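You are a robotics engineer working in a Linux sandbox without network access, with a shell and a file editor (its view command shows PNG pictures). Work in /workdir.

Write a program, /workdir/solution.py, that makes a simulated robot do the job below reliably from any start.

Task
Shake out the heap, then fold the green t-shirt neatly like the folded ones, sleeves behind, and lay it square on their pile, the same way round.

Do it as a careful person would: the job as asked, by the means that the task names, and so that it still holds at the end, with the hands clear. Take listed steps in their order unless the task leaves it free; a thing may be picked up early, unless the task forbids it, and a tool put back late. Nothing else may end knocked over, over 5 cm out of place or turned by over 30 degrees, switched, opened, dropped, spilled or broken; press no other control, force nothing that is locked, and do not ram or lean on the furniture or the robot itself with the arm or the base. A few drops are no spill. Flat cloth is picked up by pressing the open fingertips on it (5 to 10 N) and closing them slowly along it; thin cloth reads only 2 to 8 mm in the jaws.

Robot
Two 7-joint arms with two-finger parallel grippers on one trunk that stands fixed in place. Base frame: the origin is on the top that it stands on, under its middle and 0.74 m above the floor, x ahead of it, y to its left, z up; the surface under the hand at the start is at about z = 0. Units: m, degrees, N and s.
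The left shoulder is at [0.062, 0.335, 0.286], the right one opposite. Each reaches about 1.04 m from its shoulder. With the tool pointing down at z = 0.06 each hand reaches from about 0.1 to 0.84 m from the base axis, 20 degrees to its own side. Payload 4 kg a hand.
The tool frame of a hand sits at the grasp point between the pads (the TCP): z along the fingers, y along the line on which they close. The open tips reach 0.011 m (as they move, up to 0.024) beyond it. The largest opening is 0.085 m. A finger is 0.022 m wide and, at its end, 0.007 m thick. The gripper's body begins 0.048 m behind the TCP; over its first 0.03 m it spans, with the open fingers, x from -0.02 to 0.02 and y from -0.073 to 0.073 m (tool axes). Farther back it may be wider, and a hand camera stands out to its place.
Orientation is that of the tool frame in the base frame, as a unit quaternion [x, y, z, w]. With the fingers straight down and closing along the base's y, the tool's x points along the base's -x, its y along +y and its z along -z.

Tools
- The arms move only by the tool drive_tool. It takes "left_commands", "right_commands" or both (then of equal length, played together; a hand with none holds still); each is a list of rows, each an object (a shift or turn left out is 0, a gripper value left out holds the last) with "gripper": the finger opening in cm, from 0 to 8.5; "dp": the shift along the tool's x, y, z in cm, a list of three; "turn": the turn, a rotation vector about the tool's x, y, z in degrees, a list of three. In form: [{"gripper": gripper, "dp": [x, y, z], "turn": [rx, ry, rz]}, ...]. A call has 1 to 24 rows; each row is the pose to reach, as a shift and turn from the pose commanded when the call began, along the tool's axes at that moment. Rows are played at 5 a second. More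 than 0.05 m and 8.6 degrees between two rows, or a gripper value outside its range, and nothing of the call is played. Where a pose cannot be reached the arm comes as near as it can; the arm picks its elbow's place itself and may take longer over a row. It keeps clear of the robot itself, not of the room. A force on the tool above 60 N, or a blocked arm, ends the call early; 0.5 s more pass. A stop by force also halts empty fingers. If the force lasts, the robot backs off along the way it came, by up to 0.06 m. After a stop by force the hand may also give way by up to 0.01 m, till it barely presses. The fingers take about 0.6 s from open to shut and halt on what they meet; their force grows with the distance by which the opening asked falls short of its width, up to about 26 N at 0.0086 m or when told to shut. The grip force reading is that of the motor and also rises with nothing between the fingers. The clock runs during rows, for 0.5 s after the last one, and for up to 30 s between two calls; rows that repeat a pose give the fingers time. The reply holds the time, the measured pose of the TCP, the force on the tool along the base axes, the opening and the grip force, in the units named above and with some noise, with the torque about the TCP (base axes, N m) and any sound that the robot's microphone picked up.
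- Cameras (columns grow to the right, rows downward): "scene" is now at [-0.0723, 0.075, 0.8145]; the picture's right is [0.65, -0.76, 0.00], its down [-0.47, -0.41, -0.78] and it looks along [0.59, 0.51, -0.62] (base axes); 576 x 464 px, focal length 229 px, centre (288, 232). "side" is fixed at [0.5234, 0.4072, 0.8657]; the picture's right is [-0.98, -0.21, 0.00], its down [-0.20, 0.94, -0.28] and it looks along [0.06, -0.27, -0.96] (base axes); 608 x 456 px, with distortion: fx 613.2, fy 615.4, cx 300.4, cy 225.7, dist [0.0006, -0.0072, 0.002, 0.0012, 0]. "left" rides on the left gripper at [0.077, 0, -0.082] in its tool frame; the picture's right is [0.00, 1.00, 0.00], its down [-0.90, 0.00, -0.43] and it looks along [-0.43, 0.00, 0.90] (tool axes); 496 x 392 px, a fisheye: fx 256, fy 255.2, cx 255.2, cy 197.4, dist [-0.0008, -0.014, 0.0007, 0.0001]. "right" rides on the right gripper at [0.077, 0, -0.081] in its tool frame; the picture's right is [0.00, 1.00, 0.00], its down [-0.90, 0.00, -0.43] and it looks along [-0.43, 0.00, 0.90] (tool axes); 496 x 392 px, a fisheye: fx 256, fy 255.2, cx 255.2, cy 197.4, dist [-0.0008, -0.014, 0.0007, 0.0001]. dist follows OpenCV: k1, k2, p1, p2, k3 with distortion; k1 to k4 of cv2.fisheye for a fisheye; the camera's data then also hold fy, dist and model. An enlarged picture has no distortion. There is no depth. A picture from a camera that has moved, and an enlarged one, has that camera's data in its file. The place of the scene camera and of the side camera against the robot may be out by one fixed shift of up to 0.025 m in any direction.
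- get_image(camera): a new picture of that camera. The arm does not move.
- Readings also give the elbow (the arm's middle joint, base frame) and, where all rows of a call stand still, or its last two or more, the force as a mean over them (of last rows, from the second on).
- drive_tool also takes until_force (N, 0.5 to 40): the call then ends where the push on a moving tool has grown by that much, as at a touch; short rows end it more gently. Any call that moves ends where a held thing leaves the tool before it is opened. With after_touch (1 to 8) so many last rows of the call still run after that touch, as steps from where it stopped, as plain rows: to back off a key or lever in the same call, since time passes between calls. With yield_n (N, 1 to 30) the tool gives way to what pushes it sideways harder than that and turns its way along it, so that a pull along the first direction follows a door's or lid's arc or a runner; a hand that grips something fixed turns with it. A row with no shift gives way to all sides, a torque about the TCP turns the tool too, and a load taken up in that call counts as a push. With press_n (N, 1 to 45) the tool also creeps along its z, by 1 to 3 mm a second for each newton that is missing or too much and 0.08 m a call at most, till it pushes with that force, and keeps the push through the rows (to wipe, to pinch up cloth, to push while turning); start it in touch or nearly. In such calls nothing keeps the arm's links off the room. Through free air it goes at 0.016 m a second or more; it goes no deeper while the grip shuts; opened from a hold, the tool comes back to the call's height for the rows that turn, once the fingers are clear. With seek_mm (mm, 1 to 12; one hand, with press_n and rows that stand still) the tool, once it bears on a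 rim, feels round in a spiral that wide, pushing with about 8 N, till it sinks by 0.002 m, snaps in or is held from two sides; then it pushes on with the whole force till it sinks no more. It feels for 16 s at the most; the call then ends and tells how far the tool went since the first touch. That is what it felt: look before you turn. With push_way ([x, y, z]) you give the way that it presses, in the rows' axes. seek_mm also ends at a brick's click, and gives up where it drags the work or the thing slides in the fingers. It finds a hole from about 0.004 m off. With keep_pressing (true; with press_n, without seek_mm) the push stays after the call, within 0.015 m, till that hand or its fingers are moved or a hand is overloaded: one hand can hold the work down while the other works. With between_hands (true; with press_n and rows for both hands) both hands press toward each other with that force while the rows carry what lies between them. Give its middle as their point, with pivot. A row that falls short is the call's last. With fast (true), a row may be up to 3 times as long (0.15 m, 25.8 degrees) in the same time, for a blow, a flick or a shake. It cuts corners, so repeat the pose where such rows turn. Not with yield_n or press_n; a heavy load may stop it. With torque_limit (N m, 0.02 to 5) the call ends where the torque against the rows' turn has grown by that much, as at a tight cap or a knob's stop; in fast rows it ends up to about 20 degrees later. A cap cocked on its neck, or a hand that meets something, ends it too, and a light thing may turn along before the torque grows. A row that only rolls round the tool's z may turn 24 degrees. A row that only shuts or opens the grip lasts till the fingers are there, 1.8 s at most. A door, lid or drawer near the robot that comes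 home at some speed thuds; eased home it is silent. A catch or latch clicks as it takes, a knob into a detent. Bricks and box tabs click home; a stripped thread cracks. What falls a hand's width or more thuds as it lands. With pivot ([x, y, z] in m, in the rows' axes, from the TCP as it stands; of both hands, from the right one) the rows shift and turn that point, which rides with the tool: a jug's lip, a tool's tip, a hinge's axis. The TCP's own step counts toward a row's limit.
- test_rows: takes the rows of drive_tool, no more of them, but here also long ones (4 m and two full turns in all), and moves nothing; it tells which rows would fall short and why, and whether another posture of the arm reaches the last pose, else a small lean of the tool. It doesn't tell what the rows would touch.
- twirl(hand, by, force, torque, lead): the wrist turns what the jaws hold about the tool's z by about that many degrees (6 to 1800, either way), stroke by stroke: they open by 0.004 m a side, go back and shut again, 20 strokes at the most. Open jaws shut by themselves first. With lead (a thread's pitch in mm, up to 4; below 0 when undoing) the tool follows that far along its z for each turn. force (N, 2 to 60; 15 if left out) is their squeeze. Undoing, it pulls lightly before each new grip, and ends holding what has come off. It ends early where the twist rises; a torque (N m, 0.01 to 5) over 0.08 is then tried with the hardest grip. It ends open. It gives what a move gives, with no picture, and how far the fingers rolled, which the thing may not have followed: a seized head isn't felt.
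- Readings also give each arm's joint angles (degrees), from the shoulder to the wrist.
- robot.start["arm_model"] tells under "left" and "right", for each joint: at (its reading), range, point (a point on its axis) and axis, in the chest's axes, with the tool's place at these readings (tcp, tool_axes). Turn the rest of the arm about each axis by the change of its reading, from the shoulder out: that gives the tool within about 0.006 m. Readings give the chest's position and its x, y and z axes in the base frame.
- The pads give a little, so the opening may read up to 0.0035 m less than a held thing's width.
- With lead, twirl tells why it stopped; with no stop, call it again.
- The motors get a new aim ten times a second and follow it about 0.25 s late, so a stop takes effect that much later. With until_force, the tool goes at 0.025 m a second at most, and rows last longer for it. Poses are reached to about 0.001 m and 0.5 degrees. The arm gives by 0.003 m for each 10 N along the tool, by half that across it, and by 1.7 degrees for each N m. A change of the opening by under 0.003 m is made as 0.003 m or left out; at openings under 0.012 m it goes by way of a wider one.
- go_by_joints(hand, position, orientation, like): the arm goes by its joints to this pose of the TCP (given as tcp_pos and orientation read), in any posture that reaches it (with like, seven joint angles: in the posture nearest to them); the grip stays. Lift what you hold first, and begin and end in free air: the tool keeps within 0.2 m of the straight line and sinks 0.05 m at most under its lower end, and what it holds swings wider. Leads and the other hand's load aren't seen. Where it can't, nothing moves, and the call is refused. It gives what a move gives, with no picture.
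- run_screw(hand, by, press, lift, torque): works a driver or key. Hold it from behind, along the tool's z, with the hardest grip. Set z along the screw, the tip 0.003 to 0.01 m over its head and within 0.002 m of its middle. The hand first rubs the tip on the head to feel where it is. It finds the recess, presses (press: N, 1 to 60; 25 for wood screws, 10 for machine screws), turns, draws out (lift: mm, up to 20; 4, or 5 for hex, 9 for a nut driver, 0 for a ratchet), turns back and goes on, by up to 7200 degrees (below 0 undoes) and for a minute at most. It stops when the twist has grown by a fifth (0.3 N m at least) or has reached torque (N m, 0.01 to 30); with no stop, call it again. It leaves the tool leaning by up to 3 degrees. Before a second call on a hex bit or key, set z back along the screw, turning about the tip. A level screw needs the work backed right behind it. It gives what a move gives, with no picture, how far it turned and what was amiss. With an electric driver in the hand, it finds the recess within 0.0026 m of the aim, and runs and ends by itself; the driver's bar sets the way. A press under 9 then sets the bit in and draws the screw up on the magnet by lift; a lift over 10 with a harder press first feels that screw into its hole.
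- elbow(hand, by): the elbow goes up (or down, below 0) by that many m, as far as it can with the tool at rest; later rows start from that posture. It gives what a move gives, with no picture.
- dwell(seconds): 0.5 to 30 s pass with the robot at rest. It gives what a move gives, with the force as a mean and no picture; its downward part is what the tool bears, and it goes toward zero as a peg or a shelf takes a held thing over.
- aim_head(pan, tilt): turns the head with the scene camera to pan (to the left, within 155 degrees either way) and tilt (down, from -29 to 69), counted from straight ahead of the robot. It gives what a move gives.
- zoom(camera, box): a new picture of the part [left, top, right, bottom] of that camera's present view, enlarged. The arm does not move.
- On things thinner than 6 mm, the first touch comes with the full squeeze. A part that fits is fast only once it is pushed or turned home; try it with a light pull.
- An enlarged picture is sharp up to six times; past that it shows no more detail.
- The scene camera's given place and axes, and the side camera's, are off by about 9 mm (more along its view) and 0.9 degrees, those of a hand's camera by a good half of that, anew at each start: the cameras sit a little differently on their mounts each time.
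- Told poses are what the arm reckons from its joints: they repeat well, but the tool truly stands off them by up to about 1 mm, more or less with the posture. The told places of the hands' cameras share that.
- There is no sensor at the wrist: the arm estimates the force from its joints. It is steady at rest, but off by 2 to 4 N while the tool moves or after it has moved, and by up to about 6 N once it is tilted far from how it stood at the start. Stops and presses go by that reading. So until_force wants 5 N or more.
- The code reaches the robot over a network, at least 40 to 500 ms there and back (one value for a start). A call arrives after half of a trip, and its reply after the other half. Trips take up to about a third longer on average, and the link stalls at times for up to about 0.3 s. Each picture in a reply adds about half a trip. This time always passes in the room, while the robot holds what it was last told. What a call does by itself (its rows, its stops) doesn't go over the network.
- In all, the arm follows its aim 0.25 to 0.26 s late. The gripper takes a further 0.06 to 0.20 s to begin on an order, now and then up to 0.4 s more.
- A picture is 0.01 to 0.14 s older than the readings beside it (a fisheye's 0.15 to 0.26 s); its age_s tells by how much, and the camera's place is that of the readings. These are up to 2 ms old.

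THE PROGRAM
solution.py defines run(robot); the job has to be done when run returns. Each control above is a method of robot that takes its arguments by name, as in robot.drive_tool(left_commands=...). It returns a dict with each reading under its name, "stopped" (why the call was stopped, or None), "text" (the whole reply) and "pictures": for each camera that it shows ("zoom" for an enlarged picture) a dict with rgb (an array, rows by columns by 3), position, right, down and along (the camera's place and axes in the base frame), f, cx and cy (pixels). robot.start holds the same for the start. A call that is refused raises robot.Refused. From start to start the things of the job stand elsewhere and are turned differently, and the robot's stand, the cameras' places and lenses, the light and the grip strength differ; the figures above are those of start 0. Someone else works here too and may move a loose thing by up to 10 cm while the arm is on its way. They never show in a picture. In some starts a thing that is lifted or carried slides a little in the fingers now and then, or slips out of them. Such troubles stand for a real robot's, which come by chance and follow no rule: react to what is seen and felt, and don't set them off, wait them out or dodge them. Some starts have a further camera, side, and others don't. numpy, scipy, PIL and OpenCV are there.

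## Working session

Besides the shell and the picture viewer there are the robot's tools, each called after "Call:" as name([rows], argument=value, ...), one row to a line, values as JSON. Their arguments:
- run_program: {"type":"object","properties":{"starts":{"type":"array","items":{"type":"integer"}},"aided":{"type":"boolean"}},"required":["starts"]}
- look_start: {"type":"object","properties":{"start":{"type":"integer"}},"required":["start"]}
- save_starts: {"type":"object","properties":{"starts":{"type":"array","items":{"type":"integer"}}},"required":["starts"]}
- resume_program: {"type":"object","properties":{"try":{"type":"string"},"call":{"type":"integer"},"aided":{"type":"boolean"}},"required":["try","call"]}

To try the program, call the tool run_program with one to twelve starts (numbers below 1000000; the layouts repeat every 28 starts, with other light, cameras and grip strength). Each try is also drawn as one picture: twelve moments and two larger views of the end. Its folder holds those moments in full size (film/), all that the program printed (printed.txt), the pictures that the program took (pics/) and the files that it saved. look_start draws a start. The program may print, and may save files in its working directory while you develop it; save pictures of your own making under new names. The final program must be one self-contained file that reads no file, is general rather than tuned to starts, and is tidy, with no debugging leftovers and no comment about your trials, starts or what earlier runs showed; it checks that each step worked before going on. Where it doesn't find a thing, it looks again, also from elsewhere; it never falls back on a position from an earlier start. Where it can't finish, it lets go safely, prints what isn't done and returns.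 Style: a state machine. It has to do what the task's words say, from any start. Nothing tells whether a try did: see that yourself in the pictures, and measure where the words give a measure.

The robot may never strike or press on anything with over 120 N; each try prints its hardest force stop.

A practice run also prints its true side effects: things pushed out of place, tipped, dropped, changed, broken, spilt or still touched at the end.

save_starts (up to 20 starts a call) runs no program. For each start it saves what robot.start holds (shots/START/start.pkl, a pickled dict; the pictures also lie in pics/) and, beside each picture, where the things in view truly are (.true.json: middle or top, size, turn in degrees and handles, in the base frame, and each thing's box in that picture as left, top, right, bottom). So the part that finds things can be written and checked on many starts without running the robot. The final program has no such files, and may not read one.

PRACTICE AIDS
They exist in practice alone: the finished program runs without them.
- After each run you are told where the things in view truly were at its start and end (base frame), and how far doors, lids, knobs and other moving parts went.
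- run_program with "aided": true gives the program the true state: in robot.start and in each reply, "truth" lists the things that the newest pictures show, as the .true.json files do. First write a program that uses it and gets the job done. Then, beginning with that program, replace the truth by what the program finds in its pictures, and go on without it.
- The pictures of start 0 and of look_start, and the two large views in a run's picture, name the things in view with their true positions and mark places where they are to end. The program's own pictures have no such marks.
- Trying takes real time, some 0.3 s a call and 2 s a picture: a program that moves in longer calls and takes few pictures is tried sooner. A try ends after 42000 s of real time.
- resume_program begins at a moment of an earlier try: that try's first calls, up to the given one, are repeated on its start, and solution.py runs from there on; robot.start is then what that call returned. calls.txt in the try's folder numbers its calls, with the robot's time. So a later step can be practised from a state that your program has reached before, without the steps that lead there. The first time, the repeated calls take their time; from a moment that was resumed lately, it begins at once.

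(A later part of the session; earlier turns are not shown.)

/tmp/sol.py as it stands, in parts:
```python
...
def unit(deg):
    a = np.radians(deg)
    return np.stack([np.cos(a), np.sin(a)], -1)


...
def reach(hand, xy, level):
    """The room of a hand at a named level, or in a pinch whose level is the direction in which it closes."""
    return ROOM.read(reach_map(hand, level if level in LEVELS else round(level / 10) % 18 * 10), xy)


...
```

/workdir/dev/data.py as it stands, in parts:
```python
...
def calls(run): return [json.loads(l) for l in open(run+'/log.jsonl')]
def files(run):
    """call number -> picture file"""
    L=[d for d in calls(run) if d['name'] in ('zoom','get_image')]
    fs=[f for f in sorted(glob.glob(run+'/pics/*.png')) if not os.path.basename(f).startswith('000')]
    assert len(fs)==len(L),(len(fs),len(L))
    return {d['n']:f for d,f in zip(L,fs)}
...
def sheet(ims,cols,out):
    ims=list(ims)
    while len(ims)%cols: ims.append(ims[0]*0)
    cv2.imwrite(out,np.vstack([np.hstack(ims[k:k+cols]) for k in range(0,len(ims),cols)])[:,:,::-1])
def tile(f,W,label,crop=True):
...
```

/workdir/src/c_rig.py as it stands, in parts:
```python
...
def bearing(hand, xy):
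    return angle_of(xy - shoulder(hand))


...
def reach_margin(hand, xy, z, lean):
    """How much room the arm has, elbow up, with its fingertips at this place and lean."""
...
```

```bash
cd /workdir && python3 - <<'EOF'
import json,re,collections,sys
sys.path.insert(0,'src')
from c_rig import *
T=collections.defaultdict(dict)
for l in open('runs/012_start34/reach.jsonl'):
    h,y,inw,t=json.loads(l)
    m=re.search(r'short: row ([\d, ]+) \(row \d+: ([^;]*);',t)
    if m:
        rows=[int(x) for x in m.group(1).split(',')]
        r=[k for k in rows if k>1 and k-1 not in rows] or rows
        T[y,inw][h]=f"{0.31-0.0125*(r[0]-1):.3f}{'-'+str(rows[-1]) if rows[-1]<24 else ''} {m.group(2).replace('the arm would meet ','').replace(' at its end (1 is at the shoulder)','')[:13]}"
    else: T[y,inw][h]='ok'
for (y,inw),d in T.items():
    xs=0.31-0.0125*np.arange(24); mine=[x for x in xs if reach_margin('right',np.array([x,y]),0.006,-inw*unit(bearing('right',np.array([x,y]))))<0]
    print(f'y {y:5} in {inw:2} mine {mine[0] if mine else -1:.3f} |',' | '.join(f'{d[h]:22}' for h in (0,90,180,-45)))
EOF
python3 - <<'EOF'
import sys; sys.path.insert(0,'/workdir/dev')
import os; os.chdir('/workdir')
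from data import *
ims=[]
for s in (39,42,28,50):
    F=files(f'runs/012_start{s}'); ks=sorted(F)[:5]
    ims+=[tile(F[k],330,f'{s} #{k}',False) for k in ks]
sheet(ims,5,'view/a.jpg')
EOF
```

```text
y  0.25 in  0 mine 0.260 | 0.135 the other arm    | 0.160 the robot's b    | 0.160 the robot's b    | 0.135 the other arm   
y  0.25 in 12 mine 0.260 | 0.147 the other arm    | 0.147 the other arm    | 0.172 the robot's b    | 0.147 the other arm   
y  0.25 in 24 mine 0.310 | 0.147 joint 4          | 0.160 joint 4          | 0.185 joint 4          | 0.147 joint 4         
y   0.2 in  0 mine 0.235 | ok                     | 0.110 the robot's b    | ok                     | ok                    
y   0.2 in 12 mine 0.235 | 0.122 the other arm    | 0.147 the robot's b    | 0.135 the other arm    | 0.135 the other arm   
y   0.2 in 24 mine 0.235 | 0.135 the other arm    | 0.147 the robot's b    | 0.160 the robot's b    | 0.135 the other arm   
y  0.15 in  0 mine 0.185 | ok                     | ok                     | ok                     | ok                    
y  0.15 in 12 mine 0.222 | ok                     | ok                     | ok                     | ok                    
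y  0.15 in 24 mine 0.222 | 0.135 the other arm    | 0.135 the other arm    | 0.135 the other arm    | 0.135 the other arm   
y   0.1 in  0 mine 0.135 | 0.035 the robot's b    | ok                     | 0.035 the robot's b    | ok                    
y   0.1 in 12 mine 0.185 | 0.022 the robot's b    | ok                     | 0.022 the robot's b    | ok                    
y   0.1 in 24 mine 0.210 | 0.085 the other arm    | 0.072 the other arm    | 0.085 the other arm    | 0.085 the other arm   
y   0.0 in  0 mine 0.160 | 0.060 the robot's b    | 0.097 the robot's b    | 0.097 the robot's b    | 0.085 the robot's b   
y   0.0 in 12 mine 0.160 | 0.060 the robot's b    | 0.097 the robot's b    | 0.085 the robot's b    | 0.085 the robot's b   
y   0.0 in 24 mine 0.160 | 0.047 the robot's b    | 0.097 the robot's b    | 0.047 the robot's b    | 0.085 the robot's b   
y -0.06 in  0 mine 0.147 | 0.060 the robot's b    | 0.060 the robot's b    | 0.060 the robot's b    | 0.035 the robot's b   
y -0.06 in 12 mine 0.147 | 0.060 the robot's b    | 0.072 the robot's b    | 0.072 the robot's b    | 0.047 the robot's b   
y -0.06 in 24 mine 0.147 | 0.060 the robot's b    | 0.085 the robot's b    | 0.097 the robot's b    | 0.060 the robot's b   
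y  -0.1 in  0 mine 0.135 | 0.035 the robot's b    | ok                     | 0.035 the robot's b    | ok                    
y  -0.1 in 12 mine 0.135 | 0.047 the robot's b    | 0.047 the robot's b    | 0.047 the robot's b    | ok                    
y  -0.1 in 24 mine 0.135 | 0.060 the robot's b    | 0.047 the robot's b    | 0.072 the robot's b    | 0.060 the robot's b   
y -0.13 in  0 mine 0.198 | 0.147 joint 4          | 0.160 joint 4          | 0.147 joint 4          | 0.160 joint 4, 7      
y -0.13 in 12 mine 0.122 | 0.022 the robot's b    | 0.035 the robot's b    | 0.022 the robot's b    | ok                    
y -0.13 in 24 mine 0.122 | 0.047 the robot's b    | 0.047 the robot's b    | 0.060 the robot's b    | 0.022 the robot's b   
y -0.16 in  0 mine 0.235 | 0.198 joint 4          | 0.198 joint 4          | 0.198 joint 4          | 0.198 joint 4, 7      
y -0.16 in 12 mine 0.110 | ok                     | ok                     | ok                     | ok                    
y -0.16 in 24 mine 0.110 | ok                     | 0.035 the robot's b    | 0.022 the robot's b    | 0.022 the robot's b   
y  -0.2 in  0 mine 0.260 | 0.235 joint 4          | 0.235 joint 4          | 0.235 joint 4          | 0.235 joint 4, 7      
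y  -0.2 in 12 mine 0.172 | 0.135 joint 4          | 0.135 joint 4          | 0.135 joint 4          | 0.135 joint 4, 7      
y  -0.2 in 24 mine 0.097 | ok                     | ok                     | ok                     | ok                    
```

View /workdir/view/a.jpg

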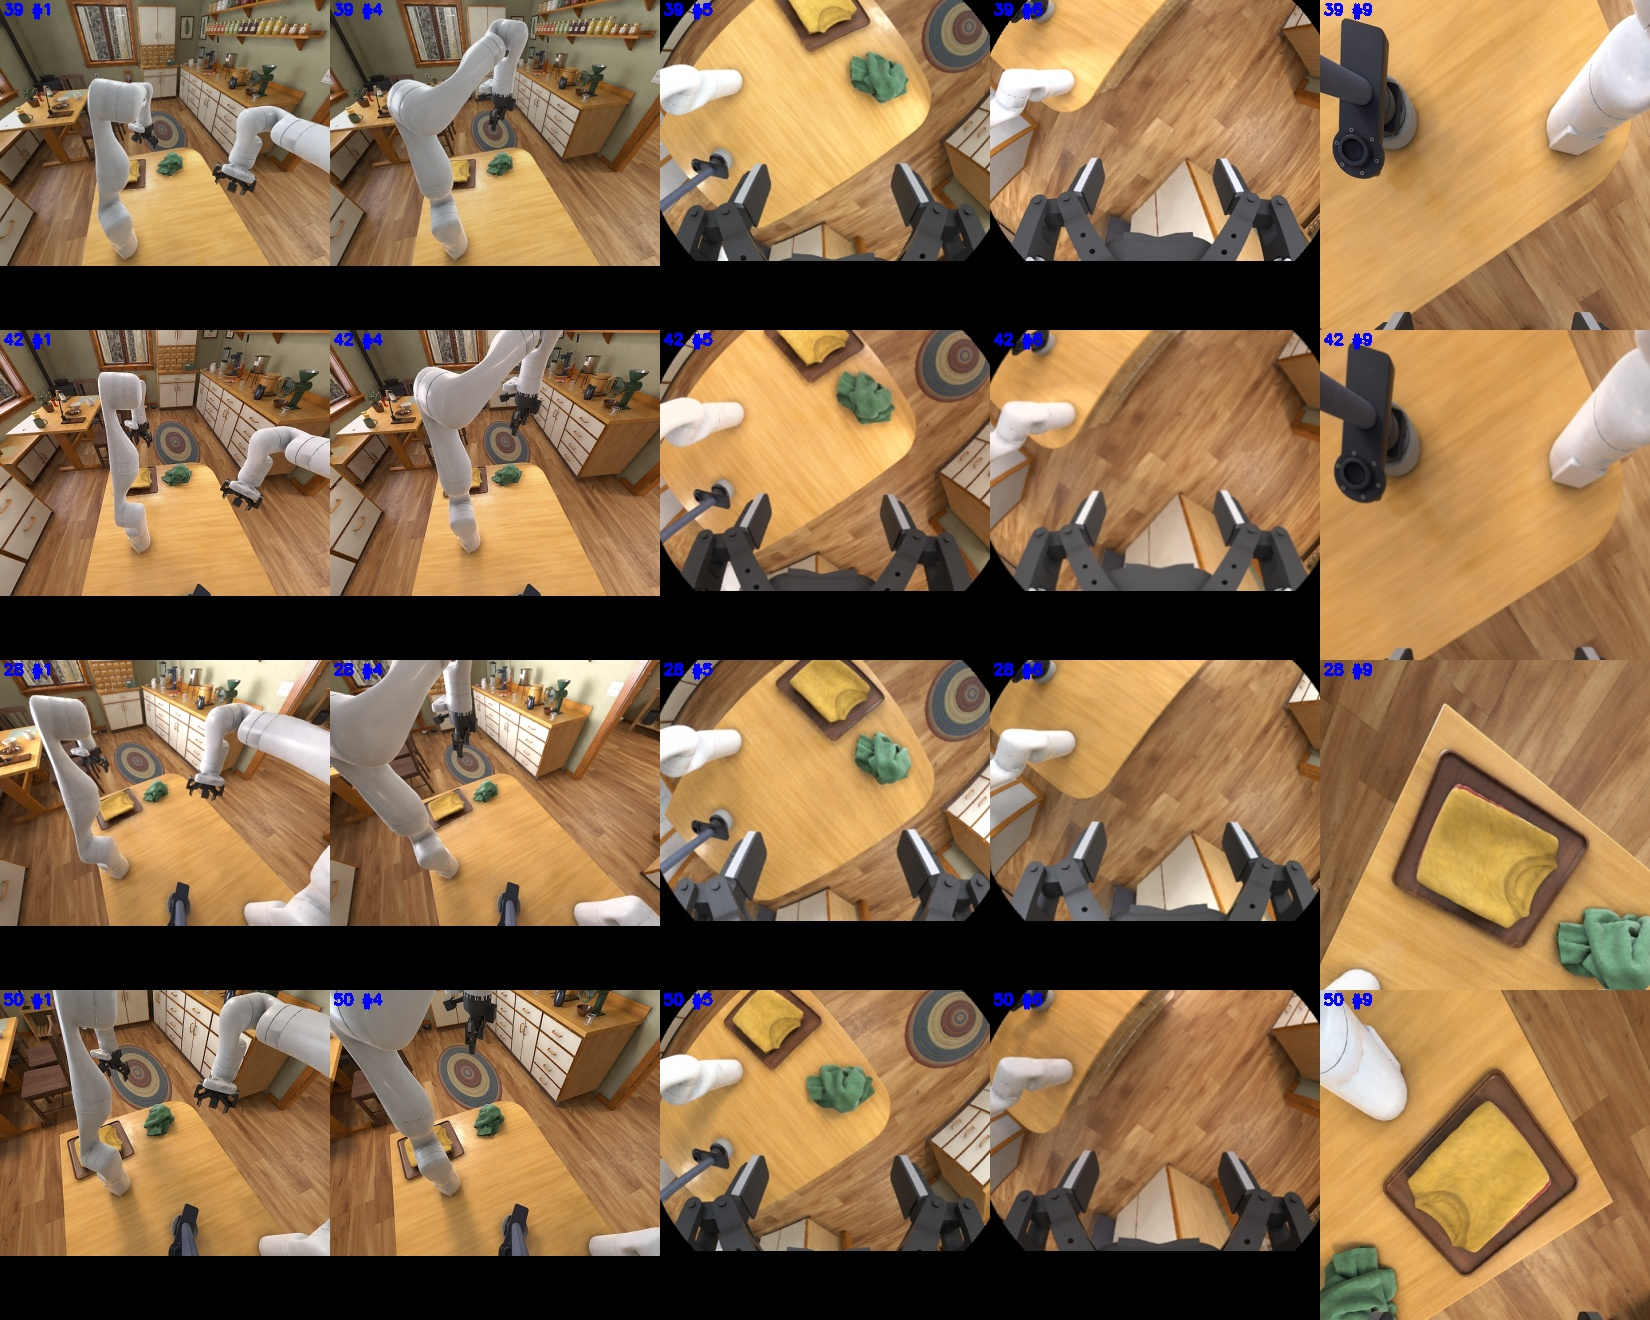

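```bash
cd /workdir && ls runs/012_start28/film/ && python3 - <<'EOF'
import sys; sys.path.insert(0,'/workdir/dev')
from data import *
d=[c for c in calls('runs/012_start28') if c['n']==27][0]; print(d['rep']['stopped'])
fs=sorted(glob.glob('runs/012_start28/film/*.png'))[-4:]
ims=[tile(f,420,os.path.basename(f),False) for f in fs]
F=files('runs/012_start28'); ims+=[tile(F[k],420,f'#{k}',False) for k in (9,22,24)]
sheet(ims,4,'view/a.jpg')
EOF
```

```text
00_0s.png
01_0s.png
02_8s.png
03_8s.png
04_14s.png
05_20s.png
06_34s.png
07_42s.png
08_49s.png
09_55s.png
10_61s.png
11_63s.png
stopped in row 5 (left hand): the force on the tool changed by as much as was asked; the commanded pose now lies on the row's line, as far along as the tool got
```

View /workdir/view/a.jpg

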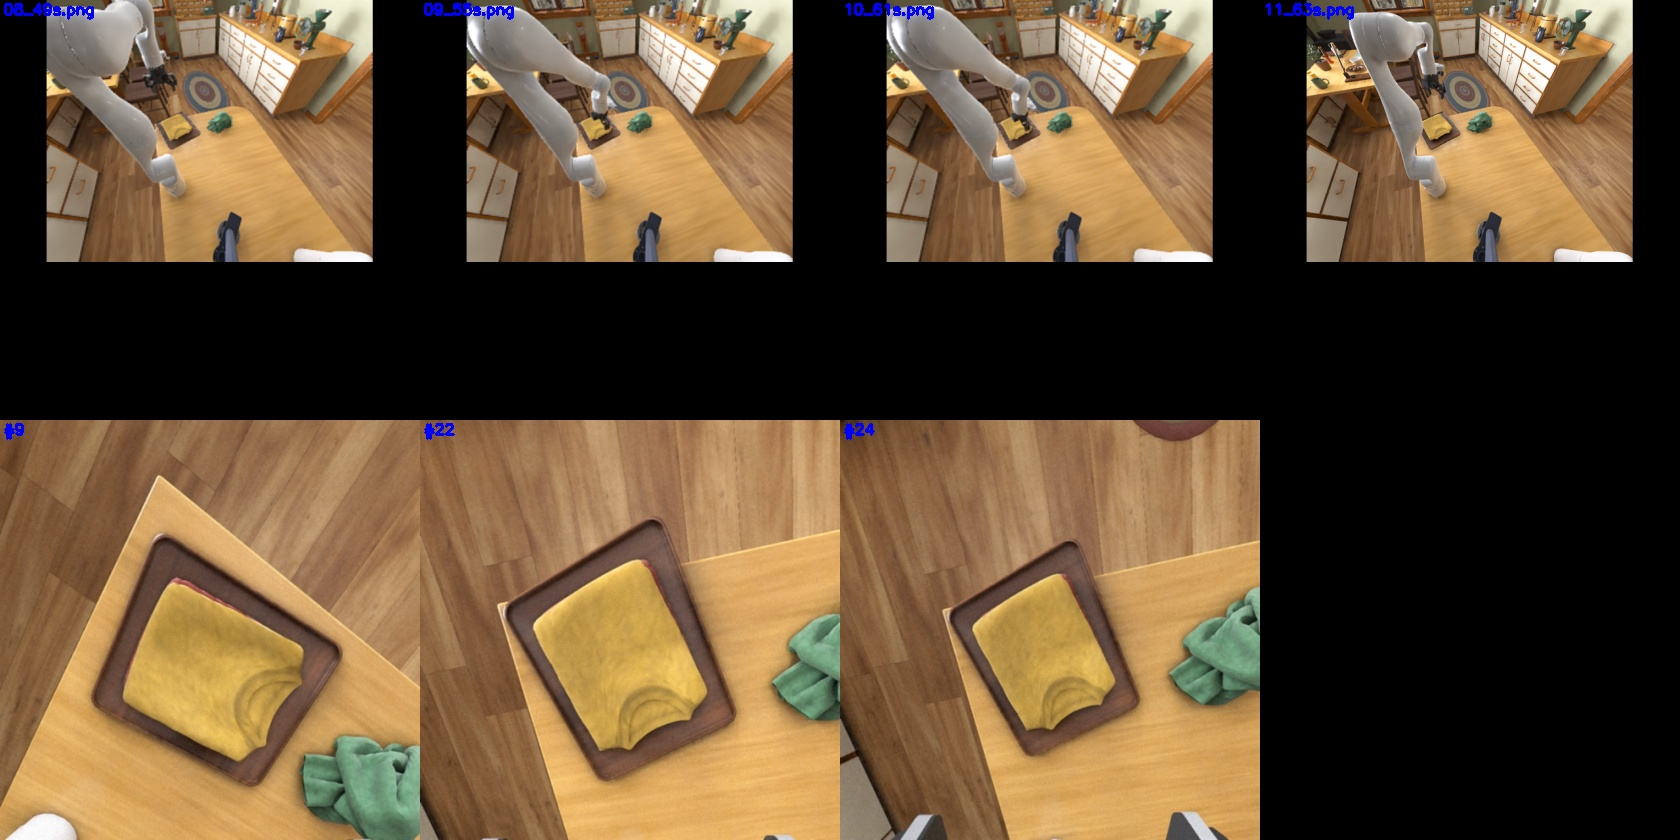

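```bash
cd /workdir && grep -n -A32 'def pinch' old/mot.py old/job.py | cut -d- -f3- | cut -c1-170 | head -90; grep -n -A8 'def leans_apart\|def apart' old/*.py | cut -c1-170; grep -h -E '^PLAN' runs/011_start{7,0,27}/debug.txt | cut -c1-150
```

```text
old/job.py:40:    def pinch(self, bites, headings, apart=0.0, floor=0.0):
        rig, low = self.rig, {}
        for hand, bite in bites.items():
            lean = math.degrees(bite.thick / bite.opening) * unit(bite.inward)
            if apart:
                lean = lean + apart * unit(angle_of(bites[OTHER[hand]].at - bite.at))
            lean = lean + EDGE_LEANS[pinch_rooms(hand, bite.at, bite.inward, lean).argmax()] * unit(bite.inward + 90)
            low[hand] = pose(bite.at, floor + 0.006 + bite.thick + 0.0002 * norm(lean), headings[hand], lean, bite.opening)
            rig.log('pinch', hand, low[hand])  #DBG
        hover = {h: within_reach(h, p[:2], floor + HOVER, p[3], p[4:6], p[6]) for h, p in low.items()}
        rig.travel(hover, HOVER)
        rig.move({h: [within_reach(h, p[:2], p[2] + 0.025, p[3], p[4:6]), p] for h, p in low.items()}, 0.2)
        now = {h: rig.pose(h) for h in bites}
        stopped = rig.play({h: [p] * 3 + [shifted(p, grip=0.0)] for h, p in now.items()}, press_n=7)
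        if stopped:
            raise Failed(stopped)
        self.check_hold(bites)

    def check_hold(self, hands):
        for hand in hands:
            if self.rig.opening(hand) < 0.001:
                raise Failed(f'the {hand} hand holds no cloth')

    def let_go(self, ways, sweep):
        """Open, brush the edge on in the way it travelled, and rise."""
        now = {h: self.rig.pose(h) for h in ways}
        [self.rig.picture(h) for h in ways]  #DBG
        opened = {h: self.rig.opening(h) + 0.022 for h in ways}
        self.rig.move({h: [shifted(p, grip=opened[h]), shifted(p),
                           *[within_reach(h, p[:2] + far * unit(ways[h]), p[2] + up, p[3], p[4:6]) for far, up in ((sweep, 0), (sweep + 0.008, 0.04))]]
                       for h, p in now.items()}, 0.1)


PLAN 0.067 [ 0.32 -0.18] 0.0 -1
PLAN 0.044 [0.26  0.015] -40.0 final reversed span 0.287 {-1: -0.2615735315274177, 1: 0.04}
PLAN 0.074 [0.275 0.135] -20.0 -1
PLAN 0.07 [ 0.35  -0.105] 80.0 swap reversed span 0.287 {-1: -0.21555754357252616, 1: 0.04}
PLAN 0.072 [ 0.305 -0.09 ] 50.0 final reversed span 0.287 {-1: 0.04, 1: 0.03772537144873811}
PLAN 0.051 [0.29 0.06] -40.0 -1
PLAN 0.016 [ 0.275 -0.195] 60.0 final reversed span 0.299 {-1: -0.20121173915203242, 1: 0.04}
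PLAN -0.128 [ 0.305 -0.21 ] 60.0 final same span 0.406 {-1: 0.0256, 1: -0.1038552675119086}
PLAN 0.038 [ 0.29  -0.075] 40.0 -1
```

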